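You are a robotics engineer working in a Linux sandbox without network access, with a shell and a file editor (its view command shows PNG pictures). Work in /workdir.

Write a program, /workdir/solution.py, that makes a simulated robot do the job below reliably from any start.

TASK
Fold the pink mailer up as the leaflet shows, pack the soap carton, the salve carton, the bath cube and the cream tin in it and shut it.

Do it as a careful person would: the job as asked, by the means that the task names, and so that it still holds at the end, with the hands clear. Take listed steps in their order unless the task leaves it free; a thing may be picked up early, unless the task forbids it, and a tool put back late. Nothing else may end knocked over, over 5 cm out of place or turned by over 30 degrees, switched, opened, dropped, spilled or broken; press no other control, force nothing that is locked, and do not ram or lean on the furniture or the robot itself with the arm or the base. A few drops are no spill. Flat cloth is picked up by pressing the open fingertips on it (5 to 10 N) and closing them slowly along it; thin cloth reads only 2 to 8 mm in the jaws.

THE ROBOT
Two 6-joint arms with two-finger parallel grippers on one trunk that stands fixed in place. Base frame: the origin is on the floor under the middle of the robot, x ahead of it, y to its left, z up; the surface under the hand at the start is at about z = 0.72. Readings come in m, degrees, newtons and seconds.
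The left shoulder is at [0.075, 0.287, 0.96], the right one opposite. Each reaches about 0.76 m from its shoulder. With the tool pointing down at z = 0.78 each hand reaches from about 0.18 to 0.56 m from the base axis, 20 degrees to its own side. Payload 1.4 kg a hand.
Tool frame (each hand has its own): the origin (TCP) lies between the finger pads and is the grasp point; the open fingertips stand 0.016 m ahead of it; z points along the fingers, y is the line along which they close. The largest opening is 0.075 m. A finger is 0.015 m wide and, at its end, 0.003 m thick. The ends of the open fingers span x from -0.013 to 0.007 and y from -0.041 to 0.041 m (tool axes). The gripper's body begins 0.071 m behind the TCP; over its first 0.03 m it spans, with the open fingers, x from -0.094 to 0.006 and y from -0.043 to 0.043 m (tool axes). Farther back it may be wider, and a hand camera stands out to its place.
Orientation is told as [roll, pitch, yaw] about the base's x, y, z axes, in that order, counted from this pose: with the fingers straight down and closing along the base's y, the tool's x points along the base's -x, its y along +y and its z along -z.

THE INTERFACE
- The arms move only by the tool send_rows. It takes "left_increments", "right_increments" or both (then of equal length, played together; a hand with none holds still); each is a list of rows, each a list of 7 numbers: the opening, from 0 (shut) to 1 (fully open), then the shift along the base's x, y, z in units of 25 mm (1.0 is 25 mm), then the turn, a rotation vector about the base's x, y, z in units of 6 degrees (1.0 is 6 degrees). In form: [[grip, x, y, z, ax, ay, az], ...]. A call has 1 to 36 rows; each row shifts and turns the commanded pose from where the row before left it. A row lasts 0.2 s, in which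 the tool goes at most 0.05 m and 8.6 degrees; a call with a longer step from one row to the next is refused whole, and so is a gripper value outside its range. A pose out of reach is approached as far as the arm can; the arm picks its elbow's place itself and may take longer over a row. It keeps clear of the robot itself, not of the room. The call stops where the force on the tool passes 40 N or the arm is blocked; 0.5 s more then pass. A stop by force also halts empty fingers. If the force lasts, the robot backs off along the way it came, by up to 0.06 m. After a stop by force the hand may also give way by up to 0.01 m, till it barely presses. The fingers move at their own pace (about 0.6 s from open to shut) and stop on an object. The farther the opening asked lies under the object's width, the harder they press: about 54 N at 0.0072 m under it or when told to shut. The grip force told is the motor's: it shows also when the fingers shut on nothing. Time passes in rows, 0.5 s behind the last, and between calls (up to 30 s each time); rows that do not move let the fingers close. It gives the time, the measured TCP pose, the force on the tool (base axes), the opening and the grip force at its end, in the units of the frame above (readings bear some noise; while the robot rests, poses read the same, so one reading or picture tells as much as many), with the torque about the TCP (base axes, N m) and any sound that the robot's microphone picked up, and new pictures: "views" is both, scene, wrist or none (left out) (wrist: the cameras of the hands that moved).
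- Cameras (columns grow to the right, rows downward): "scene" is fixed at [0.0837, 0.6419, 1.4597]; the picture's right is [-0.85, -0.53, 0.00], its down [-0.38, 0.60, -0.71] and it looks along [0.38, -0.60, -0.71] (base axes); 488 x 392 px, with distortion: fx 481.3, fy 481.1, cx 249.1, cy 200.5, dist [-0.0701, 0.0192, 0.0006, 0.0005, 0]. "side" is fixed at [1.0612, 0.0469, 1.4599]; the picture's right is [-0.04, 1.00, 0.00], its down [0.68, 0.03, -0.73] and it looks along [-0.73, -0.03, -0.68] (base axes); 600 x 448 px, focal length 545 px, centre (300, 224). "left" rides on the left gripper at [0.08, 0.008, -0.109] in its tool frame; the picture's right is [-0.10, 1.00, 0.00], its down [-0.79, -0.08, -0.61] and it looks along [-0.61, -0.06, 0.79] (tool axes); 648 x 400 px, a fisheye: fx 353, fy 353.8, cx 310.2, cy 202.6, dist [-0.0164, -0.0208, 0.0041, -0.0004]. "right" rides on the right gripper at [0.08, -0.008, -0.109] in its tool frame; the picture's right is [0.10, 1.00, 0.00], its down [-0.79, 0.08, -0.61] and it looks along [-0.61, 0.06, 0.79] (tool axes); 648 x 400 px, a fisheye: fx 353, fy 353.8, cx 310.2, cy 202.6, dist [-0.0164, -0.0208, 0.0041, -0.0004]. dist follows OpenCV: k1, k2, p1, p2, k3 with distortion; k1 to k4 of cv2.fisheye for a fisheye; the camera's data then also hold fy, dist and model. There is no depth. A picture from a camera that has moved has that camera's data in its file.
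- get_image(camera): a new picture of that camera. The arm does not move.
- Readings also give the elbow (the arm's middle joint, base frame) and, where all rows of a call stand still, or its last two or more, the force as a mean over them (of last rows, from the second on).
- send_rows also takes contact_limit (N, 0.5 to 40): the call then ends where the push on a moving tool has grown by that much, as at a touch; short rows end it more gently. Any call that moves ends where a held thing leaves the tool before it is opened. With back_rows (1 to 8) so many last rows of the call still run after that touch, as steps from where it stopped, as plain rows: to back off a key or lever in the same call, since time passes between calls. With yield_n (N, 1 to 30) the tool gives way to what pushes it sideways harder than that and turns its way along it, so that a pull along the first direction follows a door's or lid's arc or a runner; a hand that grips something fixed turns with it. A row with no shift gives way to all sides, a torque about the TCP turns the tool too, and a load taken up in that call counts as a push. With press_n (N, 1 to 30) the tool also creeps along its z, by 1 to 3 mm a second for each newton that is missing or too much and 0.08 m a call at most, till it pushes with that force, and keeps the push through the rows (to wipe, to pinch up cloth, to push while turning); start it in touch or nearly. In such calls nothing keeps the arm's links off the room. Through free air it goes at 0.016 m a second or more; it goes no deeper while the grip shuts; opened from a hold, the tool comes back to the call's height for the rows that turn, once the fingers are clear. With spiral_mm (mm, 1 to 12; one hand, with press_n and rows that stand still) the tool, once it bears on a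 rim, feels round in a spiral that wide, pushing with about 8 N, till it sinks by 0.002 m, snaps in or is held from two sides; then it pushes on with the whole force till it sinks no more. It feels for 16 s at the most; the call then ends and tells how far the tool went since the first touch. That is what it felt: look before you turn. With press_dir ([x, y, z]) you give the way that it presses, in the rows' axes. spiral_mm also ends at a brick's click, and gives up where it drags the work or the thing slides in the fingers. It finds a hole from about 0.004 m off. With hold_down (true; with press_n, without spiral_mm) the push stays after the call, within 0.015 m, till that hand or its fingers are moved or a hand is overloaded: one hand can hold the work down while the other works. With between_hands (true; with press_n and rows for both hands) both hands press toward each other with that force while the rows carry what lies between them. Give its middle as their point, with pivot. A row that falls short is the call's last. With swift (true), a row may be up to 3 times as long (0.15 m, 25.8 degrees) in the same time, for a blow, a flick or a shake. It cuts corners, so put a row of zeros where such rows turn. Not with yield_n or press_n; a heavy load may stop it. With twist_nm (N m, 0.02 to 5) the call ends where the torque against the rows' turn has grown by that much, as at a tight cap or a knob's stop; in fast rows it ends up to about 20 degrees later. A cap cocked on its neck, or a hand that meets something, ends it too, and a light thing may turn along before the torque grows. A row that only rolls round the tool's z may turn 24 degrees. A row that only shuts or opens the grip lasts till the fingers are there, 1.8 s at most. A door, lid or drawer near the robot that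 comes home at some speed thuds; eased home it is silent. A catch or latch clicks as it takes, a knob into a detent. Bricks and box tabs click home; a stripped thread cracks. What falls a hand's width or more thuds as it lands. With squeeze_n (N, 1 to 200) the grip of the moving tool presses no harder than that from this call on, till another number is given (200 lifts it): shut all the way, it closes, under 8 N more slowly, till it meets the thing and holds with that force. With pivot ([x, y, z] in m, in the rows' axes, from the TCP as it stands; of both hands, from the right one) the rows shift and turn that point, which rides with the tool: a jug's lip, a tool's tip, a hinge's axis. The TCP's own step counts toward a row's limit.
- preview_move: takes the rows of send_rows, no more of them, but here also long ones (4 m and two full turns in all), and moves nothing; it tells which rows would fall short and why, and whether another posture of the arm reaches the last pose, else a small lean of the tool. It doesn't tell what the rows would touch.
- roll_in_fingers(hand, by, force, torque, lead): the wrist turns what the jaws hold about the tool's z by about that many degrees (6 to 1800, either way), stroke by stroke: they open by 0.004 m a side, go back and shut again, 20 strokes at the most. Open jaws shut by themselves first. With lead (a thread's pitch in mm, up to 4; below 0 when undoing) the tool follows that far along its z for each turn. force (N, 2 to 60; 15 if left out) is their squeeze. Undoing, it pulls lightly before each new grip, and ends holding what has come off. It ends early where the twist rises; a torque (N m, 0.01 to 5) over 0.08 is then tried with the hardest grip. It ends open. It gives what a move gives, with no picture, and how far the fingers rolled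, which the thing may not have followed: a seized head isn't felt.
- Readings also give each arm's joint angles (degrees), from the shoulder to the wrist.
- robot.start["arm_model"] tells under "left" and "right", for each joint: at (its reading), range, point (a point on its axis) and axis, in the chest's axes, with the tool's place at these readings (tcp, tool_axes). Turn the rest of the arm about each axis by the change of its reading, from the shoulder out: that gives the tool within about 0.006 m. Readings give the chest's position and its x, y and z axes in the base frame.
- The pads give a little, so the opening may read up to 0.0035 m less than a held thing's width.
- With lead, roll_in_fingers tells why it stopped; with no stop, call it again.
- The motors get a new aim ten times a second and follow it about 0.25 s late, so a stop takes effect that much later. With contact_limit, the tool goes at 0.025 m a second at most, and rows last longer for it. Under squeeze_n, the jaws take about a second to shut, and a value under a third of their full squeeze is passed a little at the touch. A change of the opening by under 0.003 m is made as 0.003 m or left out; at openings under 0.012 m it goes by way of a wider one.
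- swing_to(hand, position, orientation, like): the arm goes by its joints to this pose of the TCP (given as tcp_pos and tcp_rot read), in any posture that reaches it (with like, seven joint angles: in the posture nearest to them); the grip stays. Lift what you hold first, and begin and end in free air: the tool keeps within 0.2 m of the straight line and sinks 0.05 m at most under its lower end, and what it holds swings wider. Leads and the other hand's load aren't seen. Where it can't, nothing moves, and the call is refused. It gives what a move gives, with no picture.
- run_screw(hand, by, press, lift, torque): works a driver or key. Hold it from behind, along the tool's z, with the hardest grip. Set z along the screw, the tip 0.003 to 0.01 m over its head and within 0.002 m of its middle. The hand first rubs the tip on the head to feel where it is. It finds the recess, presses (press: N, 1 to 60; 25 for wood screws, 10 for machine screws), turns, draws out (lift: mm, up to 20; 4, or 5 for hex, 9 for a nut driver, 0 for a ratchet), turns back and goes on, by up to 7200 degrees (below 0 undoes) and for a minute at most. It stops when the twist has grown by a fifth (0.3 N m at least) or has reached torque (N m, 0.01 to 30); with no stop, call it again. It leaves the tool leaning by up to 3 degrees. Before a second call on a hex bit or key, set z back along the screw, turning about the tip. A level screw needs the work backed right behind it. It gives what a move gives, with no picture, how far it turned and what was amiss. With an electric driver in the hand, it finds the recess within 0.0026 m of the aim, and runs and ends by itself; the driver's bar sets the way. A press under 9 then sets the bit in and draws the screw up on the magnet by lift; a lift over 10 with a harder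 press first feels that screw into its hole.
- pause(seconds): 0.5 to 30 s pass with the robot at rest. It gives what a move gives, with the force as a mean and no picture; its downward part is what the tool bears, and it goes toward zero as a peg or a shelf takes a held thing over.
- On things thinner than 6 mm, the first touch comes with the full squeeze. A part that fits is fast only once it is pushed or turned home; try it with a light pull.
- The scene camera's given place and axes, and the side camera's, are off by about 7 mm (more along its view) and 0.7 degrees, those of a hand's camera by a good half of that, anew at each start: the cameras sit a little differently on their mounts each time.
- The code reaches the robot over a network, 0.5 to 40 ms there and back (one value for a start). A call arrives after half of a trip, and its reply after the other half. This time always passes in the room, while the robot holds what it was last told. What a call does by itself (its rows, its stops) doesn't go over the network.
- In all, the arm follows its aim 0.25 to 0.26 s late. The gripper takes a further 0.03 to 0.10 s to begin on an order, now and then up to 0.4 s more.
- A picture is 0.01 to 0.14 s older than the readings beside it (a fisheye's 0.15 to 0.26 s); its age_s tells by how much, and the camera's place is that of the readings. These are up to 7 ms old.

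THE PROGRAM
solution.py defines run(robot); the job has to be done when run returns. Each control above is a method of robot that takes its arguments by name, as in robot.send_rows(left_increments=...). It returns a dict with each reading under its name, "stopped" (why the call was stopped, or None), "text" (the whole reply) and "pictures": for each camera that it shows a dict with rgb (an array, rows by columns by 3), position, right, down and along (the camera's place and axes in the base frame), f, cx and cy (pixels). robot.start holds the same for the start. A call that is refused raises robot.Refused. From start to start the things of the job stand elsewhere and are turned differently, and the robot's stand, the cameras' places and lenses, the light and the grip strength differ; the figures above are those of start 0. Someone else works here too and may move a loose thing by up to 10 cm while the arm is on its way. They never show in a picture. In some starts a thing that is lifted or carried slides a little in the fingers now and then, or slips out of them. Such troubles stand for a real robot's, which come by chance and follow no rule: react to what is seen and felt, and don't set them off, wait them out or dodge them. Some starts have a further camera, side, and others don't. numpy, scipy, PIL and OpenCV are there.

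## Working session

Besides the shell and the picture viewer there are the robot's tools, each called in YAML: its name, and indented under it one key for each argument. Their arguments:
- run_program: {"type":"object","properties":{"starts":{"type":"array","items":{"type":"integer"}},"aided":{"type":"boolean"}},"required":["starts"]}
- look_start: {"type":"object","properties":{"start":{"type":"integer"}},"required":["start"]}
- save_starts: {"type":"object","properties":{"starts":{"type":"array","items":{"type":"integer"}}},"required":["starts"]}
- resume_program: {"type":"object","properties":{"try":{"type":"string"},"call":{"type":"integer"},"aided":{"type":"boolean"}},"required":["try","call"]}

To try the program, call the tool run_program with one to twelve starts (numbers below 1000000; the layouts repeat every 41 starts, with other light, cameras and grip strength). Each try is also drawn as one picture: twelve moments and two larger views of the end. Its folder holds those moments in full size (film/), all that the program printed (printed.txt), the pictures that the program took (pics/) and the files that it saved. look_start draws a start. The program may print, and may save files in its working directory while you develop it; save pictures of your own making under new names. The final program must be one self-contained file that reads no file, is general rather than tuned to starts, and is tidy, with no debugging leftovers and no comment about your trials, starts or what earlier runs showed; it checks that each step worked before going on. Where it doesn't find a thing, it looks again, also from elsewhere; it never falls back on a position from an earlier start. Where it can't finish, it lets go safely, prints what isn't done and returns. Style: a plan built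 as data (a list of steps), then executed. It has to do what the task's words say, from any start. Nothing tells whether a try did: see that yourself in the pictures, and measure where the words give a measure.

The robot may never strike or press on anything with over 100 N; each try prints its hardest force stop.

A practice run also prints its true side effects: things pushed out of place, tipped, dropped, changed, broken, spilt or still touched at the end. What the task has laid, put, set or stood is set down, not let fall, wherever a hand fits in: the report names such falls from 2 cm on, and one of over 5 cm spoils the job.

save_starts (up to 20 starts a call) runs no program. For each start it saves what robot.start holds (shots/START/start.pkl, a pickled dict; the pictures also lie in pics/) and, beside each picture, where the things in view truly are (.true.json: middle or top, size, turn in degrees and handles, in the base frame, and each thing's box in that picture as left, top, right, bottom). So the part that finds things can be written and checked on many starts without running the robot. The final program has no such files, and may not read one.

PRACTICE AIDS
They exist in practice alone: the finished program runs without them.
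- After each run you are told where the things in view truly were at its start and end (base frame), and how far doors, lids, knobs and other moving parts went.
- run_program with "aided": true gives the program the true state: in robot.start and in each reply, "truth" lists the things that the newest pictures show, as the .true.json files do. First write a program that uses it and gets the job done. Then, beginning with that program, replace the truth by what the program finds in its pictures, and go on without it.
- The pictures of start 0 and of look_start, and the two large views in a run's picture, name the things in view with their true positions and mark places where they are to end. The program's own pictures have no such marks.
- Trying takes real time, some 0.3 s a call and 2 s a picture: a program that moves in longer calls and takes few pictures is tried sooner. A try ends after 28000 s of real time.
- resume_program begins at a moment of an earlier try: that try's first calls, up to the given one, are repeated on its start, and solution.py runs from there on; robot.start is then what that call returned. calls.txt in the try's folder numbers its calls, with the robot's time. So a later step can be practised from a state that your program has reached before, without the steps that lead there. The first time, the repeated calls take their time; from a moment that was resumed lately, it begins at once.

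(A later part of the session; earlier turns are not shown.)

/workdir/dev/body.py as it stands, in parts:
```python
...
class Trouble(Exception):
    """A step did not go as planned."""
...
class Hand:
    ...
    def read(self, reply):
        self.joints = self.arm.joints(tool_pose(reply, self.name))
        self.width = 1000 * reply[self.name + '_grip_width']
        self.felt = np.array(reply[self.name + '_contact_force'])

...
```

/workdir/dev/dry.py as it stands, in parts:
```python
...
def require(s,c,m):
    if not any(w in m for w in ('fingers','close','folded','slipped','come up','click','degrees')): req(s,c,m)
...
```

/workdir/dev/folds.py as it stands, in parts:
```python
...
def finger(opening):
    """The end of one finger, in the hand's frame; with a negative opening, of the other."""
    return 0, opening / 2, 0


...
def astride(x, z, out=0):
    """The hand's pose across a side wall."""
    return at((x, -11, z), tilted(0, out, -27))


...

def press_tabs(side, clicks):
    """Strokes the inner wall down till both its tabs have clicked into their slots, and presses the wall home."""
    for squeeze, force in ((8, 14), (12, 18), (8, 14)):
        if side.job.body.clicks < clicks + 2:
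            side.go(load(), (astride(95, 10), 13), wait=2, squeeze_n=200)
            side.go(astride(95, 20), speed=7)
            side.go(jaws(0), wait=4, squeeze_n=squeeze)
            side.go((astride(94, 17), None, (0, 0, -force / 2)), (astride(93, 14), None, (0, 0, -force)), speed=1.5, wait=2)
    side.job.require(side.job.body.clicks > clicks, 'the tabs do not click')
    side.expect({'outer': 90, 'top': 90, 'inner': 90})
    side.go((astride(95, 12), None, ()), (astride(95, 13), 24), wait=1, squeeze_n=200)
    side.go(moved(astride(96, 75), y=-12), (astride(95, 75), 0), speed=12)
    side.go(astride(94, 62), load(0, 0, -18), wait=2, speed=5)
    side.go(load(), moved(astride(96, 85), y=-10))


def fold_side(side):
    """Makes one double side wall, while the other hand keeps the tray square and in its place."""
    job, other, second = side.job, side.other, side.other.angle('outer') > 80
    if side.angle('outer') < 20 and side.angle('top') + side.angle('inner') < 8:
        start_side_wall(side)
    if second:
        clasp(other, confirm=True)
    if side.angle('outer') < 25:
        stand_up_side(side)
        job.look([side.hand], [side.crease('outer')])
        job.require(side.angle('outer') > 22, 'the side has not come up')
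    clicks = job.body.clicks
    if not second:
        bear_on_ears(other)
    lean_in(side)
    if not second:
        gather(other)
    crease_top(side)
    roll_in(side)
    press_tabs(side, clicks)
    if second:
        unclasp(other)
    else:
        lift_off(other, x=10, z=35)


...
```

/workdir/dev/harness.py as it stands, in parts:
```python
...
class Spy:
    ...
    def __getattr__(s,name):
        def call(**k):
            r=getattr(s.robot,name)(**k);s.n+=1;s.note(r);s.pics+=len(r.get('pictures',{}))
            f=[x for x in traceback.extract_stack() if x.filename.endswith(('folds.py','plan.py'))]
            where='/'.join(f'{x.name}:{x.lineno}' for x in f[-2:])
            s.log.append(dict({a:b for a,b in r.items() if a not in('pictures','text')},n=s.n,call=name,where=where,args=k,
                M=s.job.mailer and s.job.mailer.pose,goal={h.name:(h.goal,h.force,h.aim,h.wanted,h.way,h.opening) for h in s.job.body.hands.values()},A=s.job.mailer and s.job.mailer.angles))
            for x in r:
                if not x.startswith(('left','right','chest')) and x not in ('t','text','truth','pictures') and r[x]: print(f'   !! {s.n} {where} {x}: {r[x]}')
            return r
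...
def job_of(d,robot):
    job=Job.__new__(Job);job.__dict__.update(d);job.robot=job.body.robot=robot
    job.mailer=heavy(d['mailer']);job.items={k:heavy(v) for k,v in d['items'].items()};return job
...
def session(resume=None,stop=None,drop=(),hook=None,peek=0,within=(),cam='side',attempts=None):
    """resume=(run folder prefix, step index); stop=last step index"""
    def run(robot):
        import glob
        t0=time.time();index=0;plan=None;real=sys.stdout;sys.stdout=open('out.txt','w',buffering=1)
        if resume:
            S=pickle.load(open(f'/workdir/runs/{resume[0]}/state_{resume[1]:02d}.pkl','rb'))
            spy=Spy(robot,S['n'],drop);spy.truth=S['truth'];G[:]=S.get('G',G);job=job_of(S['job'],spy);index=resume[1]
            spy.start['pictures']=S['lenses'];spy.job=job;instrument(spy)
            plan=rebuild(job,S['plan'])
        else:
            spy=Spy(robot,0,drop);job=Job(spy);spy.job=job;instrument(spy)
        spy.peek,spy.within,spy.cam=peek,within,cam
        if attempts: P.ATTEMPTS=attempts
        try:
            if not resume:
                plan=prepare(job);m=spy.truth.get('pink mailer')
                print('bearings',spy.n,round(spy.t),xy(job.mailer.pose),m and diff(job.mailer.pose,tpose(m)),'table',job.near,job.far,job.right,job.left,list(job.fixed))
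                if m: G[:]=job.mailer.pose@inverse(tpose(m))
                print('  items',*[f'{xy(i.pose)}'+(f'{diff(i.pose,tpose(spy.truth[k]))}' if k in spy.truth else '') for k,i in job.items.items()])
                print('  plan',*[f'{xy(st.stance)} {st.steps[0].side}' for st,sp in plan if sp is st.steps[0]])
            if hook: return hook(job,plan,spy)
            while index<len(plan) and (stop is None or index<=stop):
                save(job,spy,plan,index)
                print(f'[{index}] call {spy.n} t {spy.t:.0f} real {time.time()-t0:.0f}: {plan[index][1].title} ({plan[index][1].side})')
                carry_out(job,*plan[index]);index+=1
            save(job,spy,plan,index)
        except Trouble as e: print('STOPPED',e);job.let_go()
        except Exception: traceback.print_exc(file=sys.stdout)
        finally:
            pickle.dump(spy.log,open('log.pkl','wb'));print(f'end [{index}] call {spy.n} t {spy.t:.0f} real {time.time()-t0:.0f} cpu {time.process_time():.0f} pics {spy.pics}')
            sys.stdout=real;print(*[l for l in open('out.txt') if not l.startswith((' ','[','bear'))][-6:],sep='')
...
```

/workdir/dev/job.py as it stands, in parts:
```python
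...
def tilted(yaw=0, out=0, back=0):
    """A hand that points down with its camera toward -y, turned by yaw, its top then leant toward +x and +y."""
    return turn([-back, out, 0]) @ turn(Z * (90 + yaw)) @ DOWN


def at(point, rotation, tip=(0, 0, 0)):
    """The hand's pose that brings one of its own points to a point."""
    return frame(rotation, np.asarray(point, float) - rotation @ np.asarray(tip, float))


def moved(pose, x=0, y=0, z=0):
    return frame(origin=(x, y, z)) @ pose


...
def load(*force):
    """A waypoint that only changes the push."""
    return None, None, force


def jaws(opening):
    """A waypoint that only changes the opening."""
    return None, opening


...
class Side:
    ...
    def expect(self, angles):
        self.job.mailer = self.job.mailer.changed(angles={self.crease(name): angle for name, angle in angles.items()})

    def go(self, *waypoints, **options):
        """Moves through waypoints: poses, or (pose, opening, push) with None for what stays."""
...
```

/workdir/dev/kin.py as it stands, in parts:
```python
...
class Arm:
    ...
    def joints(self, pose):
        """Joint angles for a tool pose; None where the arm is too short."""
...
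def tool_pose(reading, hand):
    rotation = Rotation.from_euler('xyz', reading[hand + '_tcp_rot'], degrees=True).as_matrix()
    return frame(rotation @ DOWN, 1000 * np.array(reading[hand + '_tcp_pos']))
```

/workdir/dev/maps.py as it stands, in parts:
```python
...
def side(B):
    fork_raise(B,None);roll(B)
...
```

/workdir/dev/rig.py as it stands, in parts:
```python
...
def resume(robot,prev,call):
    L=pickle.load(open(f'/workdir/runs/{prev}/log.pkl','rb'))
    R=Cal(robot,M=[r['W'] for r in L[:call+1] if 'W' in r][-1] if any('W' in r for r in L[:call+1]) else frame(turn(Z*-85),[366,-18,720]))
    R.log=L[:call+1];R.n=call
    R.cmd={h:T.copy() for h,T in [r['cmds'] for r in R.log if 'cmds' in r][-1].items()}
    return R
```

```bash
cd /workdir/dev; python3 - <<'E'
s=open('folds.py').read()
a=s.index('def press_tabs');b=s.index('def fold_side')
s=s[:a]+'''def stroke_down(side, squeeze, force):
    """Grips the wall with cocked fingers, so that the inner one bites, and drives the inner wall down."""
    def cocked(z, opening, out=-13):
        return at((91, -11, z), tilted(0, out, -27), finger(opening))

    side.go(load(), (cocked(15, 17, -7), 17), (cocked(26, 20), 20), speed=4, wait=1, squeeze_n=200)
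    side.go(jaws(0), wait=4, squeeze_n=squeeze)
    side.go((cocked(23, 15), None, (0, 0, -force / 2)), (cocked(20, 15), None, (0, 0, -force)), speed=1.5, wait=2)
    side.go((cocked(22, 15), None, ()))


def press_tabs(side, clicks):
    """Works the inner wall's tabs into their slots and presses on the wall till they have clicked."""
    for x in (92, 94, 90.5):
        stroke_down(side, 16, 22)
        stroke_down(side, 22, 26)
        side.expect({'outer': 90, 'top': 88, 'inner': 92})
        side.go((astride(95, 23, -5), 24), astride(95, 45), astride(94, 76), (astride(x, 74), 0), speed=9, wait=2, squeeze_n=200)
        side.go(astride(x, 63), load(0, 0, -24), wait=2, speed=4)
        side.go(load(), astride(x, 76), speed=8)
        if side.job.body.clicks > clicks:
            return side.go(moved(astride(96, 90), y=-10))
        side.go((astride(95, 76), 30), astride(95, 16), speed=9)
    raise Trouble('the tabs do not click')


'''+s[b:]
open('folds.py','w').write(s)
h=open('harness.py').read()
h=h.replace('''        if resume:
            S=pickle.load(open(f'/workdir/runs/{resume[0]}/state_{resume[1]:02d}.pkl','rb'))''','''        if resume:
            cands=[(pickle.load(open(f'/workdir/runs/{a}/state_{b:02d}.pkl','rb')),a,b) for a,b in (resume if isinstance(resume,list) else [resume])]
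            S,a,index=min(cands,key=lambda c:sum(np.abs(h.arm.joints(tool_pose(robot.start,h.name))-h.joints).sum() for h in c[0]['job']['body'].hands.values()));print('resumed',a,index)''').replace(";job=job_of(S['job'],spy);index=resume[1]",";job=job_of(S['job'],spy)")
open('harness.py','w').write(h)
E
cat > /workdir/solution.py <<'E'
import sys; sys.path.insert(0,'/workdir/dev')
from harness import *
run=session(resume=('088_start3',6),stop=7,attempts=1,peek=8,within=('press_tabs',),cam='scene side')
E
python3 dry.py 3 | tail -5
```

```text
3 [449. 122. -95.] 300.0 STOP the tabs do not click | t 9 n 2 p 0 cpu 9
```

```bash
cd /workdir/dev; cat dry.py; cat an.py
```

```text
# offline run with a perfect robot and no vision
import harness as H
from harness import *
import glob,json,body as Bd
def truth_of(s):
    T={}
    for f in glob.glob(f'/workdir/shots/{s}/pics/*.true.json'):
        for t in json.load(open(f))['things']: T[t['name']]=t
    return T
class Fake:
    class Refused(Exception): pass
    def __init__(s,start): s.start=start;s.t=0;s.n=0;s.pics=0
    def send_rows(s,**k):
        s.t+=0.5+0.2*len(k.get('left_increments') or k['right_increments']);s.n+=1;return dict(stopped=None,heard='click')
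    def pause(s,seconds): s.t+=seconds
def take(s,r):
    s.clicks+=1
    for h in s.hands.values(): h.joints=h.wanted;h.width=h.opening
Body.take=take
def views(s,hands): s.robot.pics+=len(hands)+2;return []
Job.views=views
def look(s,hands,loose=(),*a,**k): s.views(hands);return 0,[]
Job.look=look
req=Job.require
def require(s,c,m):
    if not any(w in m for w in ('fingers','close','folded','slipped','come up','click','degrees')): req(s,c,m)
Job.require=require
P.find_item=lambda item,*a:item
def start(s):
    d=pickle.load(open(f'/workdir/shots/{s}/start.pkl','rb'));T=truth_of(s);job=Job(Fake(d))
    job.mailer=Thing('mailer',BLANK,tpose(T['pink mailer']));job.calibrated=True
    job.items={k:Thing(k,FORMS[k],tpose(T[k])) for k in GOODS}
    views=[View(p,inverse(TABLE)@camera_pose(p),(1,1)) for k,p in d['pictures'].items() if k in('scene','side')]
    near,far,job.right,job.left=map_table(views,job.mailer);job.near=round(near/50)*50.;job.far=job.near+430
    return job
def dry(s,verbose=False):
    t0=time.time();job=start(s);out=[];m0=xy(job.mailer.pose)
    keep={}
    for n in ('drag','set_aside'):
        keep[n]=getattr(P,n)
        setattr(P,n,(lambda n:lambda job,*a:(out.append('D' if n=='drag' else 'A'+a[0][:2]),keep[n](job,*a))[1])(n))
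    P.ATTEMPTS=1;P.print=lambda *a:out.append('!!'+str(a[0]))
    try:
        job.stand_back(*job.body.hands.values())
        plan=[(st,sp) for st in make_plan(job) for sp in st.steps]
        out+=[f'{xy(st.stance)}{st.steps[0].side[0]}' for st,sp in plan if sp is st.steps[0]]
        for i,(st,sp) in enumerate(plan):
            out.append(str(i));carry_out(job,st,sp)
    except Trouble as e: out.append('STOP '+str(e))
    except Exception: out.append(traceback.format_exc())
    for n in keep: setattr(P,n,keep[n])
    print(s,m0,job.near,*out,f'| t {job.robot.t:.0f} n {job.robot.n} p {job.robot.pics} cpu {time.time()-t0:.0f}',flush=True)
    return job
if __name__=='__main__':
    for s in sys.argv[1:]: dry(int(s))
# analysis helpers
from harness import *
import harness as H,glob
def run_dir(n,s): return glob.glob(f'/workdir/runs/{n:03d}_start{s}')[0]
def load_log(n,s): return pickle.load(open(run_dir(n,s)+'/log.pkl','rb'))
def load_state(n,s,i):
    S=pickle.load(open(run_dir(n,s)+f'/state_{i:02d}.pkl','rb'));H.G[:]=S['G']
    class R: start={'pictures':S['lenses']};Refused=RuntimeError
    return job_of(S['job'],R),S
def local(job,e,name,M=None):
    h=job.body.hands[name];h.read(e);M=e['M'] if M is None else M;m=np.diag([h.side,1,1,1])
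    return m@inverse(M)@h.pose@np.diag([1,h.side,1,1]),m@inverse(M)@e['goal'][name][0]@np.diag([1,h.side,1,1])
def trace(n,s,a,b,i=0):
    job,S=load_state(n,s,i)
    for e in load_log(n,s):
        if a<=e['n']<=b and e['call']=='send_rows':
            o=f"{e['n']} {e['where'].split('/')[-1]}"
            for name in HANDS:
                if name+'_increments' in e['args']:
                    p,g=local(job,e,name);o+=f" {name[0]} {p[:3,3]} off {(p-g)[:3,3]} w {e[name+'_grip_width']*1000:.1f}"
            print(o)
PARTS=list(BLANK.parts)
def label(hand,opening,i):
    n=len(hand_shape(2*round(float(opening)/2),hand.side));hs=hand_shape(2*round(float(opening)/2),hand.side)
    if i>=n: return ['upper','fore','wrist','yoke','link'][sum(int(i-n>=k) for k in (8,17,18,19))]
    return str(hs[i].round().astype(int).tolist())
def clearances(hand,pose,opening,thing,skip=(),top=3,arm=True):
    if arm: s=hand.shape(pose,opening)
    else: hs=hand_shape(2*round(float(opening)/2),hand.side);s=np.c_[carry(pose,hs[:,:3]),hs[:,3]]
    out=[((s[:,2]-s[:,3]).min(),'table',label(hand,opening,(s[:,2]-s[:,3]).argmin()))]
    for k,name in enumerate(PARTS):
        if name in skip: continue
        d=cKDTree(thing.points[BLANK.cloud_part==k]).query(s[:,:3])[0]-s[:,3]-1.4;out.append((d.min(),short(name),label(hand,opening,d.argmin())))
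    return ' '.join(f'{b}:{a:.0f}{c}' for a,b,c in sorted(out)[:top])
```

```bash
cd /workdir/dev; python3 dry.py 3 | tail -5; grep -n "clicks" *.py | head -20
```

```text
3 [449. 122. -95.] 300.0 STOP the tabs do not click | t 9 n 2 p 0 cpu 10
body.py:143:    clicks = 0
body.py:268:        self.clicks += str(reply.get('heard')).count('click')
dry.py:17:    s.clicks+=1
folds.py:238:def press_tabs(side, clicks):
folds.py:247:        if side.job.body.clicks > clicks:
folds.py:264:    clicks = job.body.clicks
folds.py:272:    press_tabs(side, clicks)
```

```bash
cd /workdir/dev; python3 - <<'E'
s=open('folds.py').read()
s=s.replace('''            return side.go(moved(astride(96, 90), y=-10))
        side.go((astride(95, 76), 30), astride(95, 16), speed=9)
    raise Trouble('the tabs do not click')
''','''            break
        side.go((astride(95, 76), 30), astride(95, 16), speed=9)
    side.job.require(side.job.body.clicks > clicks, 'the tabs do not click')
    side.go(moved(astride(96, 90), y=-10))
''')
open('folds.py','w').write(s)
E
python3 dry.py 3 | tail -5
```

```text
3 [449. 122. -95.] 300.0 [382.  74. -64.]l [ 382.  105. -115.]l [424. -20. -92.]l 0 D Aso 1 D 2 Asa Acr D 3 4 5 6 7 8 9 10 11 12 | t 832 n 297 p 181 cpu 43
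```

resume_program:
  try: "088_start3"
  call: 337
  aided: true

```text
start 3: the program ran to its end; ended at 870 s after 162 calls; force stops 0; side effects: none; picture: runs/101_start3/film.png
truly, at the start (base frame, m): pink mailer middle [0.449, 0.122, 0.721], turned -95.0 degrees; soap carton middle [0.391, 0.396, 0.73], turned -108.0 degrees; pink mailer inside top [0.453, 0.121, 0.723], turned -95.0 degrees; salve carton middle [0.347, -0.232, 0.73], turned -91.0 degrees; bath cube middle [0.456, 0.406, 0.731], turned -93.0 degrees; cream tin middle [0.476, -0.248, 0.729], turned -112.0 degrees; pink mailer right front ear middle [0.356, 0.011, 0.721], turned to -0.0 degrees (shut 90.0, open 0.0); pink mailer right inner wall middle [0.431, -0.069, 0.721], turned to 0.0 degrees (shut 90.0, open 0.0); pink mailer right wall top middle [0.434, -0.037, 0.721], turned to 0.0 degrees (shut 90.0, open 0.0); pink mailer right outer wall middle [0.437, -0.005, 0.721], turned to -0.0 degrees (shut 90.0, open 0.0); pink mailer right back ear middle [0.519, -0.004, 0.721], turned to 0.0 degrees (shut 90.0, open 0.0); pink mailer front wall middle [0.367, 0.13, 0.721], turned to 0.0 degrees (shut 90.0, open 0.0); pink mailer back wall middle [0.532, 0.114, 0.721], turned to -0.0 degrees (shut 90.0, open 0.0); pink mailer right lid wing middle [0.603, -0.002, 0.721], turned to 0.0 degrees (shut 90.0, open 0.0); pink mailer left front ear middle [0.379, 0.248, 0.721], turned to -0.0 degrees (shut 90.0, open 0.0); pink mailer lid middle [0.613, 0.106, 0.721], turned to -0.0 degrees (shut 90.0, open 0.0)
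truly, at the end (base frame, m): pink mailer middle [0.419, -0.004, 0.721], turned -92.0 degrees; soap carton middle [0.353, 0.423, 0.73], turned -108.0 degrees; pink mailer inside top [0.423, -0.004, 0.723], turned -92.0 degrees; salve carton middle [0.352, -0.366, 0.73], turned -121.0 degrees; bath cube middle [0.456, 0.406, 0.731], turned -93.0 degrees; cream tin middle [0.512, -0.354, 0.729], turned -110.0 degrees; pink mailer right lid wing middle [0.471, -0.115, 0.833], turned to -1.2 degrees (shut 90.0, open 0.0); pink mailer left lid wing middle [0.479, 0.102, 0.833], turned to 0.1 degrees (shut 90.0, open 0.0); pink mailer left wall top middle [0.422, 0.091, 0.779], turned to 92.7 degrees (shut 90.0, open 0.0); pink mailer right wall top middle [0.415, -0.099, 0.779], turned to 92.6 degrees (shut 90.0, open 0.0); pink mailer left outer wall middle [0.423, 0.094, 0.751], turned to 89.5 degrees (shut 90.0, open 0.0); pink mailer right back ear middle [0.446, -0.101, 0.749], turned to 89.5 degrees (shut 90.0, open 0.0); pink mailer right outer wall middle [0.415, -0.103, 0.751], turned to 89.5 degrees (shut 90.0, open 0.0); pink mailer left inner wall middle [0.422, 0.087, 0.751], turned to 86.6 degrees (shut 90.0, open 0.0); pink mailer right inner wall middle [0.415, -0.096, 0.751], turned to 86.7 degrees (shut 90.0, open 0.0); pink mailer right front ear middle [0.384, -0.098, 0.749], turned to 89.5 degrees (shut 90.0, open 0.0)
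truly, parts that move: pink mailer right front ear turns from 90 (shut) to 0 (open) degrees: -0 at the start, -0 to 90.1 on the way, 89.5 at the end; pink mailer right inner wall turns from 90 (shut) to 0 (open) degrees: 0 at the start, 0 to 111.5 on the way, 86.7 at the end; pink mailer right wall top turns from 90 (shut) to 0 (open) degrees: 0 at the start, -0.4 to 96.8 on the way, 92.6 at the end; pink mailer right outer wall turns from 90 (shut) to 0 (open) degrees: -0 at the start, -0 to 90.4 on the way, 89.5 at the end; pink mailer right back ear turns from 90 (shut) to 0 (open) degrees: 0 at the start, 0 to 90 on the way, 89.5 at the end; pink mailer front wall turns from 90 (shut) to 0 (open) degrees: 0 at the start, 0 to 89.2 on the way, 89.2 at the end; pink mailer back wall turns from 90 (shut) to 0 (open) degrees: -0 at the start, -0 to 91.5 on the way, 89.2 at the end; pink mailer right lid wing turns from 90 (shut) to 0 (open) degrees: 0 at the start, -3.5 to 0 on the way, -1.2 at the end
resumed 088_start3 6
end [8] call 499 t 870 real 507 cpu 13 pics 90
```

```bash
cd /workdir; cut -c1-200 $(ls -d runs/* | tail -1)/out.txt
```

```text
resumed 088_start3 6
[6] call 337 t 665 real 0: fold the right side wall (right)
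  341 look r at [424.  -4. -91.] moved [ 1.  -0.4  0. ] ERR [ 0.4 -0.2  0. ] | RFear 85~90 Rinner 14~13 RBear 80~88 front 76~77 back 69~69 LFear 82~86 Linner 13~13 LBear 79~88
  350 look r at [424.  -5. -91.] moved [ 0.5 -0.9 -0. ] ERR [-0.6 -1.  -0. ] Router 41(41)
  354 look l at [425.  -3. -91.] moved [1.7 1.4 0.1] ERR [1.1 0.4 0.1]
    365 stroke_down:232 8/10 r [100.  -15.7  22.8] w 20.4 BOX [ 1. -2. -1.] RFear 90 Rinner 109 Rtop 70 Router 90 RBear 90 front 86 back 92 LFear 81 Linner 13 LBear 83
    368 stroke_down:232 10/10 r [ 99.3 -15.9  26.3] w 20.4
    371 stroke_down:233 5/5 r [ 99.8 -16.   26.3] w 14.8 N 14 Rinner 112
    374 stroke_down:234 8/8 r [100.4 -19.7  17.8] w 16.0 N 19
    377 stroke_down:235 6/6 r [ 99.6 -16.   23.5] w 15.1 N 15
    380 stroke_down:232 8/8 r [ 98.4 -14.   26.9] w 20.7 Rinner 107
    383 stroke_down:233 5/5 r [ 99.5 -13.9  27.3] w 14.6 N 20 Rinner 111
    386 stroke_down:234 8/10 r [102.3 -22.2  16.9] w 14.8 N 22 Rinner 108 Rtop 73
    389 stroke_down:234 10/10 r [102.3 -22.3  16.8] w 14.8 N 22
    392 stroke_down:235 7/7 r [ 98.9 -15.1  25.3] w 14.8 N 21
    395 press_tabs:244 8/12 r [ 93.1 -13.7  69.9] w 24.4 Rinner 105
    398 press_tabs:244 12/12 r [ 90.2 -13.6  75.1] w 0.0 N 34
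   !! 401 fold_side:273/press_tabs:245 heard: click, click
    401 press_tabs:245 8/11 r [ 92.8 -18.3  57.2] w 0.0 N 33 Rinner 86 Rtop 94
    404 press_tabs:245 11/11 r [ 94.9 -21.   55.2] w 0.0 N 34
    407 press_tabs:246 8/8 r [ 90.8 -12.4  77.2] w 0.0 N 34
    410 press_tabs:251 1/1 r [ 94.5 -20.8  89.8] w 0.0 N 34
  420 look lr at [422.  -2. -92.] moved [-2.1  2.  -1.1] ERR [ 2.2  1.7 -0.1] Router 86(90) Rinner 92(86) | Rtop 93~88 RBear 90~88 front 88~89 back 91~89
[7] call 420 t 773 real 238: fold the left side wall (left)
  424 look r at [422.  -4. -92.] moved [-0.5 -2.5  0.2] ERR [ 1.7 -0.7  0.1]
  430 look l at [422.  -0. -92.] moved [-0.1  2.9 -0.1] ERR [0.8 0.4 0.9]
  436 look l at [423.   0. -92.] moved [0.4 1.7 0.4] ERR [1.3 0.7 1.4] Louter 42(88) | LFear 89~86
    445 stroke_down:232 8/10 l [ 98.7 -12.3  22.3] w 17.4 front 88 back 88 LFear 90 Ltop 79 Louter 90 Linner 100 LBear 90
    448 stroke_down:232 10/10 l [100.2 -12.3  26.3] w 20.4
   !! 451 press_tabs:241/stroke_down:233 heard: click, click
    451 stroke_down:233 5/5 l [ 98.9 -12.1  26.4] w 14.8 N 15
    454 stroke_down:234 8/8 l [ 99.1 -16.1  16. ] w 15.7 N 18
    457 stroke_down:235 6/6 l [ 97.9 -13.   22.5] w 14.6 N 13
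    460 stroke_down:232 8/8 l [ 99.4 -12.3  25.9] w 20.4
    463 stroke_down:233 5/5 l [ 98.4 -11.8  26.6] w 14.3 N 20 Ltop 81
    466 stroke_down:234 8/10 l [100.7 -20.6  11.9] w 14.8 N 22
    469 stroke_down:234 10/10 l [100.4 -20.3  12.1] w 14.8 N 21
    472 stroke_down:235 7/7 l [ 96.2 -14.1  24.2] w 13.7 N 20 tilt 2
    475 press_tabs:244 8/12 l [ 94.5 -12.6  67.1] w 23.8 Linner 98
    478 press_tabs:244 12/12 l [ 93.3 -12.2  71.7] w 0.0 N 38
    481 press_tabs:245 8/11 l [ 94.5 -15.7  60.7] w 0.0 N 39 Ltop 94 Linner 86
    484 press_tabs:245 11/11 l [ 97.1 -19.7  55.8] w 0.0 N 39
    487 press_tabs:246 8/8 l [ 94.8 -12.7  74.3] w 0.0 N 38
    490 press_tabs:251 1/1 l [ 95.9 -19.2  91.4] w 0.0 N 39
  499 look lr at [422.  -2. -92.] moved [-0.6 -1.8 -0.2] ERR [ 0.7 -1.2  0.2] Louter 88(90) Linner 92(87) | Ltop 93~88 LBear 90~88
end [8] call 499 t 870 real 507 cpu 13 pics 90
```

View /workdir/runs/101_start3/film.png

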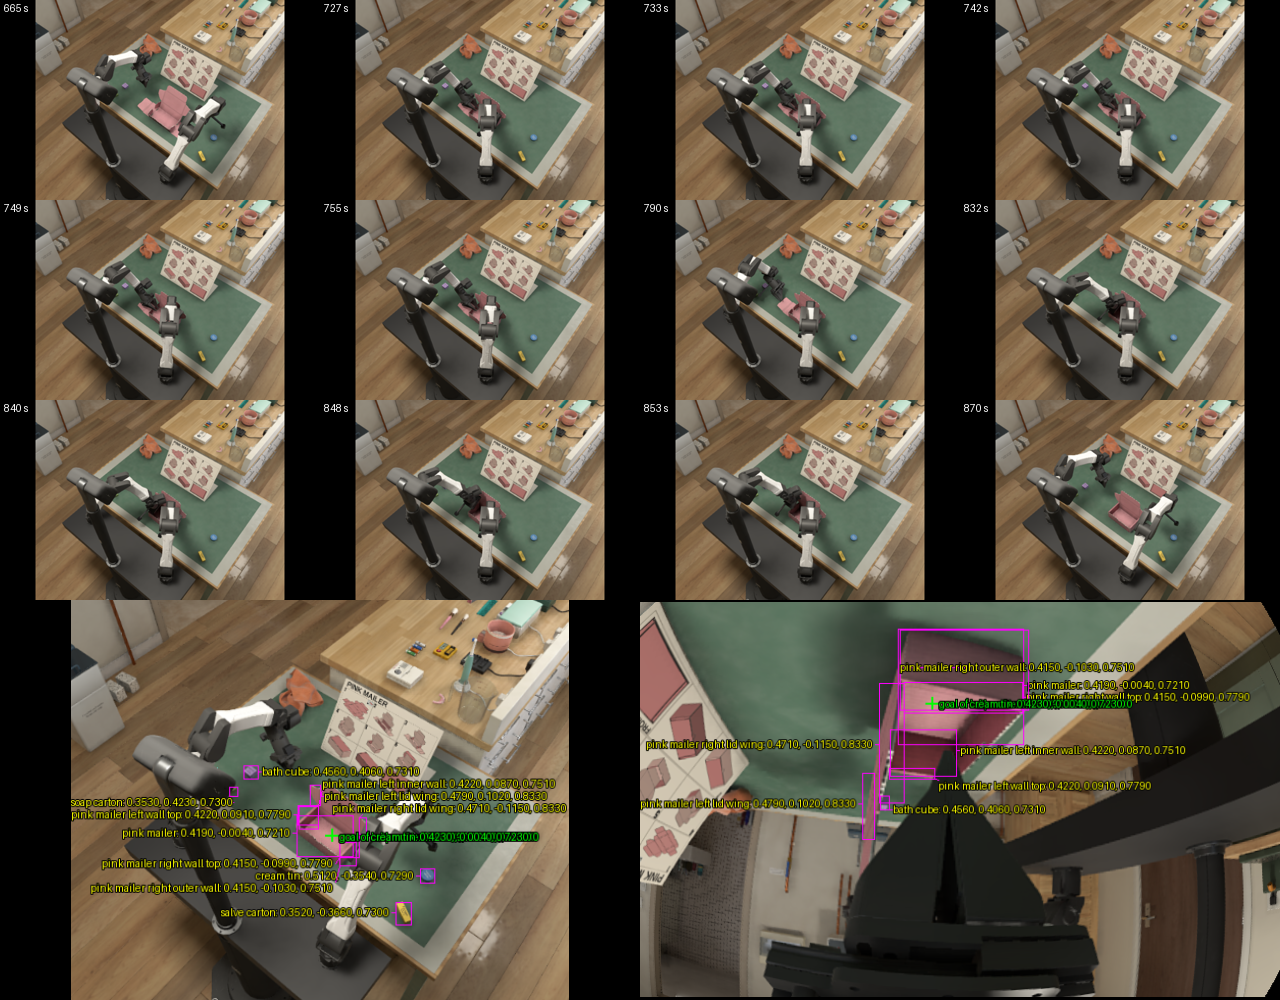

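```bash
cd /workdir/dev; cat sight.py things.py
```

```text
from things import *

# ---------------------------------------------------------------- seeing
# Colours are told by red = log(R / G), blue = log(B / G) and the brightest channel.

COLOURS = {
    'mailer': (lambda r, b, light: (r > 0.11) & (b > -0.1 - 0.15 * r) & (b < 0.1) & (light > np.where(r > 0.33, 48, 75)), (1, -1, 0)),
    'mat': (lambda r, b, light: (r < -0.04) & (b < -0.06) & (b > -0.31) & (light > 30), None),
    'soap carton': (lambda r, b, light: (r < 0.03) & (r > -0.3) & (b < -0.33) & (light > 50), (0.6, 0.6, -1)),
    'salve carton': (lambda r, b, light: (r > 0.03) & (b < -0.3 - 0.7 * r) & (light > 80), (1, 0, -0.8)),
    'bath cube': (lambda r, b, light: (r > 0.05) & (b > 0.11) & (light > 70), (0.3, -1, 0.8)),
    'cream tin': (lambda r, b, light: (r < 0.02) & (b > 0.05) & (light > 70), (0, -0.4, 1)),
}
GOODS = tuple(COLOURS)[2:]


class View:
    """A picture, its camera's pose in the world and how well that is known (mm, degrees)."""

    def __init__(self, picture, pose, doubt, balls=(), hand=None):
        self.picture, self.pose, self.doubt, self.hand = picture, pose, doubt, hand
        self.grain = 1.25 * max(pose[2, 3], 150) / picture['f']
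        self.rgb = picture['rgb'].astype(np.float32)
        soft = cv2.GaussianBlur(self.rgb, (0, 0), 0.8)
        logs, light = np.log(soft + 6), soft.max(-1)
        self.masks = {name: test(logs[..., 0] - logs[..., 1], logs[..., 2] - logs[..., 1], light)
                      for name, (test, _) in COLOURS.items()}
        robot = (light < 85).astype(np.uint8)
        for *centre, radius in balls:
            far = np.linalg.norm(centre - pose[:3, 3])
            if (centre - pose[:3, 3]) @ pose[:3, 2] > 0.4 * far:
                cv2.circle(robot, self.pixels(centre).astype(int).tolist(), int(picture['f'] * (radius + 14) / far), 1, -1)
        self.robot, self.glare, self.known = robot > 0, soft.min(-1) > 200, {}

    def corrected(self, by):
        view = copy.copy(self)
        view.pose = shifted(self.pose, by)
        return view

    def pixels(self, points):
        return project(self.picture, self.pose, points)

    def evidence(self, name):
        """1 where a thing shows, -1 where it does not, 0 where something may hide it."""
        if name not in self.known:
            hidden = self.robot & ~self.masks['mat']
            hidden |= self.glare if name in GOODS else np.any([self.masks[other] for other in GOODS], 0)
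            self.known[name] = np.where(self.masks[name], 1, np.where(hidden, 0, -1)).astype(np.float32)
        return self.known[name]

    def draw(self, thing):
        mask = np.zeros(self.rgb.shape[:2], np.uint8)
        form = thing.form
        corners = np.round(16 * self.pixels(thing.place(form.loops, form.loop_part))).astype(np.int32)
        for loop in np.split(corners, form.loop_ends):
            cv2.fillPoly(mask, [loop], 255, shift=4)
        return mask

    def agreement(self, thing):
        """The areas (square mm) in the thing's outline that show it, and that show something else."""
        inside = self.evidence(thing.name)[self.draw(thing) > 0]
        return self.grain ** 2 * np.array([np.count_nonzero(inside > 0), np.count_nonzero(inside < 0)])

    def match_edges(self, thing, reach):
        """The rim points on the thing's outline, its normals there, and the pixels where the picture has that edge."""
        form = thing.form
        rim = thing.place(form.rim, form.rim_part)
        spots = self.pixels(rim)
        along = unit(self.pixels(thing.place(form.rim + form.along, form.rim_part)) - spots)
        normals = np.c_[along[:, 1], -along[:, 0]]
        ahead, behind, far_ahead, far_behind = sample(
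            self.draw(thing), spots + np.array([1.5, -1.5, 4, -4])[:, None, None] * normals, 128)
        normals[ahead > behind] *= -1
        twins = self.pixels(thing.place(form.rim + np.outer(form.across, Z), form.rim_part))
        keep = np.flatnonzero((np.minimum(ahead, behind) < 60) & (np.maximum(ahead, behind) > 200)
                              & (np.minimum(far_ahead, far_behind) < 30) & (((twins - spots) * normals).sum(1) <= 0))
        if not len(keep):
            return keep, rim[keep], normals[keep], spots[keep]
        steps = np.arange(-reach - 3, reach + 3.1, 0.5)
        line = spots[keep, None] + steps[:, None] * normals[keep, None]
        signal = sample(self.rgb @ np.array(COLOURS[thing.name][1], np.float32), line)
        shows = sample(self.evidence(thing.name), line)
        drop = np.where((shows[:, :-12] > 0.5) & (shows[:, 12:] < -0.5), signal[:, 4:-8] - signal[:, 8:-4], 0)
        steps, rows = steps[6:-6], np.arange(len(keep))
        best = (np.minimum(drop, 0.2 * drop + 24) / (1 + (steps / reach) ** 2)).argmax(1)
        window = np.clip(best[:, None] + np.arange(-3, 4), 0, len(steps) - 1)
        weights = np.maximum(drop[rows[:, None], window] - 0.5 * drop[rows, best][:, None], 0) + 1e-9
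        found = spots[keep] + ((weights * steps[window]).sum(1) / weights.sum(1))[:, None] * normals[keep]
        strong = drop[rows, best] > 10
        return keep[strong], rim[keep[strong]], normals[keep[strong]], found[strong]

    def equations(self, thing, reach):
        """How far the outline is off at each edge point, and how that changes with the thing and with the camera."""
        reach = max(3, round(reach / self.grain))
        index, points, normals, found = self.match_edges(thing, reach)
        spots, form = self.pixels(points), thing.form
        slope = np.stack([((self.pixels(points + 0.1 * axis) - spots) * normals).sum(1) / 0.1 for axis in (X, Y, Z)], 1)

        def turning(centre):
            return np.radians(np.cross(points - centre, slope))

        columns = [slope[:, 0], slope[:, 1], turning(thing.pose[:3, 3])[:, 2]]
        for number, crease in enumerate(form.creases):
            (_, point, axis, _), pose = form.parts[crease], thing.part_poses[number + 1]
            columns.append(turning(carry(pose, (*point, CARD / 2))) @ pose[:3, :3] @ axis
                           * form.carries[form.rim_part[index], number])
        misses = ((found - spots) * normals).sum(1)
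        weights = 0.7 / np.sqrt(1 + (5 * misses / reach) ** 2) / max(1.0, reach / 8)
        return (weights[:, None] * np.stack(columns, 1), -weights[:, None] * np.c_[slope, turning(self.pose[:3, 3])],
                weights * misses)


def shifted(pose, six):
    """A pose moved along and turned about the world's axes, round its own origin."""
    return frame(turn(six[3:]) @ pose[:3, :3], pose[:3, 3] + six[:3])


def fit(thing, views, doubt, reaches):
    """Fits a thing's outline to the pictures, within the doubts on its x, y, yaw and creases and on the cameras.

    Gives the thing, each camera's correction, and the inverse covariance of all that.
    """
    count = len(doubt)
    prior = 1 / np.concatenate([doubt] + [np.repeat(view.doubt, 3) for view in views]) ** 2
    change, now = np.zeros(len(prior)), thing
    for reach in reaches:
        normal, pull = np.diag(prior), -prior * change
        for number, view in enumerate(views):
            own = np.r_[:count, count + 6 * number:count + 6 * number + 6]
            by_thing, by_camera, misses = view.corrected(change[own[count:]]).equations(now, reach)
            slopes = np.c_[by_thing, by_camera]
            normal[np.ix_(own, own)] += slopes.T @ slopes
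            pull[own] += slopes.T @ misses
        change += np.linalg.solve(normal, pull)
        now = thing.changed(shifted(thing.pose, np.r_[change[:2], 0, 0, 0, change[2]]),
                            {name: thing.angles[name] + by for name, by in zip(thing.form.creases, change[3:count])})
    return now, change[count:].reshape(-1, 6), normal


def agreement(thing, views):
    return sum(view.agreement(thing) for view in views)


def merit(thing, views):
    return agreement(thing, views) @ [1, -1] / len(views)


CELL = 5.0
GROUND = np.stack(np.meshgrid(np.arange(100, 900, CELL), np.arange(-650, 650, CELL), indexing='ij'), -1)


def from_above(views, image, height):
    """Each view's image laid out on the level plane at that height."""
    plane = np.dstack([GROUND, np.full(GROUND.shape[:2], height)])
    return np.array([sample(image(view), view.pixels(plane)) for view in views])


def search(thing, views, yaws, allowed=1.0):
    """The thing at the place on the table where the pictures show most of it."""
    local = carry(inverse(thing.pose), thing.points)
    base = thing.pose[2, 3]
    levels = np.round(local[:, 2] / 20) * 20
    layers = {level: from_above(views, lambda view: view.evidence(thing.name), base + level).sum(0)
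              for level in np.unique(levels)}
    if thing.name in GOODS:
        layers = {level: layer - 0.7 * cv2.blur(layer, (19, 19)) for level, layer in layers.items()}
    half, best = int(np.hypot(*local[:, :2].T).max() / CELL) + 1, []
    for yaw in yaws:
        cells = np.round(carry(on_table(0, 0, yaw), local)[:, :2] / CELL).astype(int) + half
        score = 0
        for level, layer in layers.items():
            kernel = np.zeros((2 * half + 1, 2 * half + 1), np.float32)
            np.add.at(kernel, tuple(cells[levels == level].T), 1)
            score = score + cv2.filter2D(layer, -1, kernel, borderType=cv2.BORDER_CONSTANT)
        score = np.where(allowed, score, -1e9)
        best.append((score.max(), yaw, *GROUND[np.unravel_index(score.argmax(), score.shape)]))
    _, yaw, x, y = max(best)
    return thing.changed(on_table(x, y, yaw, base))


def near(point, radius):
    return np.linalg.norm(GROUND - point[:2], axis=-1) < radius


def try_angles(thing, views, creases):
    """The thing with these creases bent as suits the pictures best; in doubt they stay."""
    for crease in creases:
        options = [thing] + [thing.changed(angles={crease: angle}) for angle in range(-10, 131, 10)]
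        thing = max(options, key=lambda option: merit(option, views) - 60 * (option is not options[0])
                    - abs(option.angles[crease] - options[0].angles[crease]))
    return thing


def follow(expected, views, loose=()):
    """Fits the mailer near where it is expected, or anywhere if it is not there. Gives it and the cameras' corrections."""
    doubt = [12, 12, 5] + [25 if crease in loose else 3 for crease in BLANK.creases]

    def settle(guess, rounds):
        guess = fit(guess, views, np.minimum(doubt, 12), (20, 14, 10))[0]
        for _ in range(rounds):
            guess = try_angles(guess, views, loose)
        guess = guess.changed(angles={name: angle for name, angle in expected.angles.items() if name not in loose})
        return fit(guess, views, doubt, (14, 10, 7, 5, 4, 3, 3))[:2]

    found = settle(expected, 1)
    right, wrong = agreement(found[0], views)
    if wrong > 0.06 * right:
        yaws = yaw_of(expected.pose) + np.arange(-60, 61, 5)
        guesses = search(expected, views, yaws, near(expected.pose[:3, 3], 150)), try_angles(expected, views, loose)
        best = max((settle(guess, 2) for guess in guesses), key=lambda result: merit(result[0], views))
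        if merit(best[0], views) > merit(found[0], views) + 0.02 * right / len(views):
            return best
    return found


SIZES = {'soap carton': (62, 42, 20), 'salve carton': (68, 22, 20), 'bath cube': (36, 36, 22), 'cream tin': (44, 0, 19)}
FORMS = {name: solid(*size) for name, size in SIZES.items()}


def find_item(item, views, allowed):
    """The item where the pictures show it within that part of the table, or None."""
    round_ = not SIZES[item.name][1]
    item = search(item, views, [0] if round_ else range(0, 180, 10), allowed)
    item, corrections, _ = fit(item, views, [10, 10, 0.01 if round_ else 15], (10, 7, 5, 4, 3, 3))
    areas = np.array([view.corrected(by).agreement(item) for view, by in zip(views, corrections)])
    shown = (areas[:, 0] > 250) & (areas[:, 0] > areas[:, 1])
    missed = (areas[:, 1] > 500) & (areas[:, 1] > 4 * areas[:, 0])
    return item if shown.sum() > missed.sum() else None


def map_table(views, blank):
    """The mat's near edge, where the free room behind the blank ends, and the mat's right and left edge."""
    mat = from_above(views, lambda view: view.masks['mat'].astype(np.float32), 0).sum(0) > 0.5
    free = mat.astype(np.uint8)
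    for x, y in np.round((blank.points[:, :2] - GROUND[0, 0]) / CELL).astype(int):
        cv2.circle(free, (int(y), int(x)), 3, 1, -1)
    labels = cv2.connectedComponents(cv2.morphologyEx(free, cv2.MORPH_OPEN, np.ones((5, 5))))[1]
    row, column = np.round((blank.pose[:2, 3] - GROUND[0, 0]) / CELL).astype(int)
    free = labels == labels[row, column]
    xs, ys, mat = GROUND[:, 0, 0], GROUND[0, :, 1], mat & free
    begins = np.percentile(xs[mat.argmax(0)][mat.any(0)], 30)
    right, left = ys[mat.sum(0) > 20][[0, -1]]
    free = cv2.morphologyEx(free.astype(np.uint8), cv2.MORPH_CLOSE, np.ones((15, 15)))
    free[-1] = 0
    ends = xs[row + free[row:].argmin(0)][np.abs(ys - blank.pose[1, 3]) < 160]
    return begins, np.percentile(ends, 25), right, left
from geo import *

# ---------------------------------------------------------------- the things
# The mailer's frame: the origin is on the table under the middle of the bottom,
# x points to its right side, y to its back, z up.

CARD = 2.7


def mirrored(half):
    return half + [(-x, y) for x, y in reversed(half) if x]


def arc(x, y, radius, begin, end, count=5):
    return [(x + radius * math.cos(a), y + radius * math.sin(a)) for a in np.radians(np.linspace(begin, end, count))]


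def die_cut():
    """Panels as name: (parent, point of the crease, its axis, outline in the flat blank)."""
    panels = {
        'bottom': (None, (0, 0), Z, mirrored([(98.3, -54), (98.3, 54)])),
        'front': ('bottom', (0, -54), -X, mirrored(arc(0, -112, 11, 90, 0) + [(95, -112), (95, -54)])),
        'back': ('bottom', (0, 54), X, mirrored([(95, 54), (95, 111.7)])),
        'lid': ('back', (0, 111.7), X, mirrored([(87, 111.7), (87, 216.2)])),
        'tuck': ('lid', (0, 216.2), X, mirrored([(82, 216.2)] + arc(64, 249.3, 18, 0, 90))),
    }
    ear = [(95, 57), (145, 57), (145, 96), (120, 110), (95, 110)]
    wing = [(87, 115), (103, 119), (118, 131), (130, 147.5), (136, 161), (136, 192), (87, 211)]
    inner = [(163, 51), (219.7, 50), (219.7, 39), (222.3, 37), (222.3, 20), (219.7, 18)]
    inner += [(x, -y) for x, y in reversed(inner)]
    for side, s in (('right ', 1), ('left ', -1)):
        def own(points, sy=1):
            return [(s * x, sy * y) for x, y in points]
        panels.update({
            side + 'front ear': ('front', (s * 95, 0), -s * Y, own(ear, -1)),
            side + 'back ear': ('back', (s * 95, 0), -s * Y, own(ear)),
            side + 'outer': ('bottom', (s * 98.3, 0), -s * Y,
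                             own([(98.3, -55.3), (156.3, -55.3), (156.3, 55.3), (98.3, 55.3)])),
            side + 'top': (side + 'outer', (s * 156.3, 0), -s * Y, own([(156.3, -51), (163, -51), (163, 51), (156.3, 51)])),
            side + 'inner': (side + 'top', (s * 163, 0), -s * Y, own(inner)),
            side + 'wing': ('lid', (s * 87, 0), -s * Y, own(wing)),
        })
    return panels


def round_about(outline, step):
    """Evenly spaced points along an outline, and its direction at each."""
    corners, points, along = np.array(outline, float), [], []
    for a, b in zip(corners, np.roll(corners, -1, 0)):
        count = max(1, round(np.linalg.norm(b - a) / step))
        points += [a + (b - a) * index / count for index in range(count)]
        along += [(b - a) / count] * count
    return np.array(points), np.array(along)


def lifted(points, height):
    return np.c_[points, np.full(len(points), height)]


class Form:
    """Hinged slabs of one thickness, with points on their rims, round their faces and all over them."""

    def __init__(self, parts, thickness):
        self.parts, self.thickness = parts, thickness
        rims, self.faces, clouds = [], [], []
        for index, (_, _, _, outline) in enumerate(parts.values()):
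            ring, along = round_about(outline, 5.0)
            for height in (0, thickness):
                rims.append(np.c_[lifted(ring + along / 2, height), lifted(unit(along), 0),
                                  lifted(np.full(len(ring), thickness - 2 * height), index)])
            layers = np.linspace(0, thickness, 3 + int(thickness / 2))
            self.faces += [(index, lifted(round_about(outline, 12.0)[0], height)) for height in layers]
            rims += [np.array([[*corner, height, *Z, 0, index]]) for corner in outline for height in layers[2:-2:2]]
            contour = np.array(outline, np.float32)
            inner = [(x, y) for x in np.arange(ring[:, 0].min() + 3, ring[:, 0].max(), 7.0)
                     for y in np.arange(ring[:, 1].min() + 3, ring[:, 1].max(), 7.0)
                     if cv2.pointPolygonTest(contour, (x, y), False) > 0]
            clouds.append(lifted(lifted(np.r_[inner, ring], thickness - CARD / 2), index))
        rims, clouds = np.concatenate(rims), np.concatenate(clouds)
        self.rim, self.along, self.across, self.rim_part = rims[:, :3], rims[:, 3:6], rims[:, 6], rims[:, 7].astype(int)
        self.cloud, self.cloud_part = clouds[:, :3], clouds[:, 3].astype(int)
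        self.loops = np.concatenate([loop for _, loop in self.faces])
        self.loop_part = np.concatenate([[index] * len(loop) for index, loop in self.faces])
        self.loop_ends = np.cumsum([len(loop) for _, loop in self.faces])[:-1]
        self.creases = list(parts)[1:]
        self.carries = np.array([[crease in self.line(name) for crease in self.creases] for name in parts], bool)

    def line(self, name):
        """A part and all that it hangs on."""
        return [name] + self.line(self.parts[name][0]) if name else []

    def poses(self, angles):
        """The motion of each part out of the flat form."""
        poses = {}
        for name, (parent, point, axis, _) in self.parts.items():
            poses[name] = poses[parent] @ about((*point, CARD / 2), axis * angles.get(name, 0)) if parent else np.eye(4)
        return poses


BLANK = Form(die_cut(), CARD)


def solid(length, width, height):
    """A block, or with no width a round tin."""
    outline = mirrored([(length / 2, -width / 2), (length / 2, width / 2)]) if width else arc(0, 0, length / 2, 15, 360, 24)
    return Form({'body': (None, (0, 0), Z, outline)}, height)


def on_table(x, y, yaw, z=0.0):
    return frame(turn(Z * yaw), (x, y, z))


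def yaw_of(pose):
    return math.degrees(math.atan2(pose[1, 0], pose[0, 0]))


class Thing:
    """Where a thing is thought to be, and how far its creases are bent."""

    def __init__(self, name, form, pose, angles=None):
        self.name, self.form, self.pose = name, form, pose
        self.angles = dict.fromkeys(form.creases, 0.0) | (angles or {})

    def changed(self, pose=None, angles=None):
        return Thing(self.name, self.form, self.pose if pose is None else pose, self.angles | (angles or {}))

    def part_poses(self):
        return self.pose @ np.array(list(self.form.poses(self.angles).values()))

    def place(self, points, parts):
        poses = self.part_poses[parts]
        return np.einsum('nij,nj->ni', poses[:, :3, :3], points) + poses[:, :3, 3]

    def points(self):
        return self.place(self.form.cloud, self.form.cloud_part)
```

```bash
cd /workdir; ls -d runs/*start24 runs/*start9; cut -c1-260 $(ls -d runs/*start24 | tail -1)/out.txt | head; grep -h "reach" runs/08*_start9/out.txt | cut -c1-300 | head -5; cat dev/kin.py
```

```text
runs/088_start24
runs/088_start9
look round: a move was stopped: None
look round: a move was stopped: None
look round: a move was stopped: None
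look round: a move was stopped: None
STOPPED could not find the mailer and the goods
end [0] call 36 t 37 real 44 cpu 5 pics 16
from geo import *

# ---------------------------------------------------------------- the arms


class Arm:
    """Kinematics of one arm, from the model that the robot gives."""

    def __init__(self, model, chest):
        moving = [i for i, (low, high) in enumerate(model['range']) if high > low]
        self.moving = moving
        self.limits = np.array(model['range'], float)[moving]
        self.axes = unit(np.array(model['axis'], float)[moving])
        self.points = 1000 * (np.array(model['point'], float)[moving] + chest)
        self.home = np.array(model['at'], float)[moving]
        u, _, vt = np.linalg.svd(np.array(model['tool_axes'], float).T)
        self.tool = frame(u @ vt, 1000 * (np.array(model['tcp'], float) + chest))
        base, shoulder, elbow, wrist, yoke, flange = self.points
        centre = flange + self.axes[5] * ((yoke - flange) @ self.axes[5])
        self.centre = carry(inverse(self.tool), centre)
        self.lengths = [np.linalg.norm(b - a) for a, b in ((shoulder, elbow), (elbow, wrist), (wrist, centre))]
        self.offset = np.linalg.norm((shoulder - base)[:2])
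        self.zero = np.zeros(6)
        self.zero = self.home - self.joints(self.tool)

    def chain(self, joints):
        """The tool's pose, and each joint's point and axis."""
        motion, points, axes = np.eye(4), [], []
        for point, axis, angle in zip(self.points, self.axes, joints - self.home):
            points.append(carry(motion, point))
            axes.append(motion[:3, :3] @ axis)
            motion = motion @ about(point, axis * angle)
        return motion @ self.tool, np.array(points), np.array(axes)

    def joints(self, pose):
        """Joint angles for a tool pose; None where the arm is too short."""
        upper, fore, link = self.lengths
        centre = carry(pose, self.centre) - [*self.points[0, :2], self.points[1, 2]]
        heading = math.atan2(centre[1], centre[0])
        out = np.array([math.cos(heading), math.sin(heading), 0.0])
        across = np.array([-out[1], out[0], 0.0])
        along = pose[:3, 2]
        pitch = math.atan2(along @ out, along[2]) % (2 * math.pi)
        r = centre @ out - self.offset - link * math.sin(pitch)
        h = centre[2] - link * math.cos(pitch)
        cosine = (r * r + h * h - upper ** 2 - fore ** 2) / (2 * upper * fore)
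        if abs(cosine) > 1:
            return None
        bend = math.acos(cosine)
        lift = math.atan2(r, h) - math.atan2(fore * math.sin(bend), upper + fore * math.cos(bend))
        hinge = out * math.cos(pitch) - Z * math.sin(pitch)
        side = self.axes[0, 2]
        angles = [side * heading, lift, bend, pitch - lift - bend, -side * math.asin(along @ across),
                  side * math.atan2(-pose[:3, 1] @ hinge, pose[:3, 0] @ hinge)]
        return np.degrees(angles) + self.zero

    def margin(self, joints):
        """How many degrees the joints keep from their limits, or steps of 2 mm the arm from its full length."""
        if joints is None:
            return -90.0
        spare = sum(self.lengths[:2]) * (1 - math.cos(math.radians(joints[2] - self.zero[2]) / 2))
        return min(*(joints - self.limits[:, 0]), *(self.limits[:, 1] - joints), spare / 2)


def tool_pose(reading, hand):
    rotation = Rotation.from_euler('xyz', reading[hand + '_tcp_rot'], degrees=True).as_matrix()
    return frame(rotation @ DOWN, 1000 * np.array(reading[hand + '_tcp_pos']))
```

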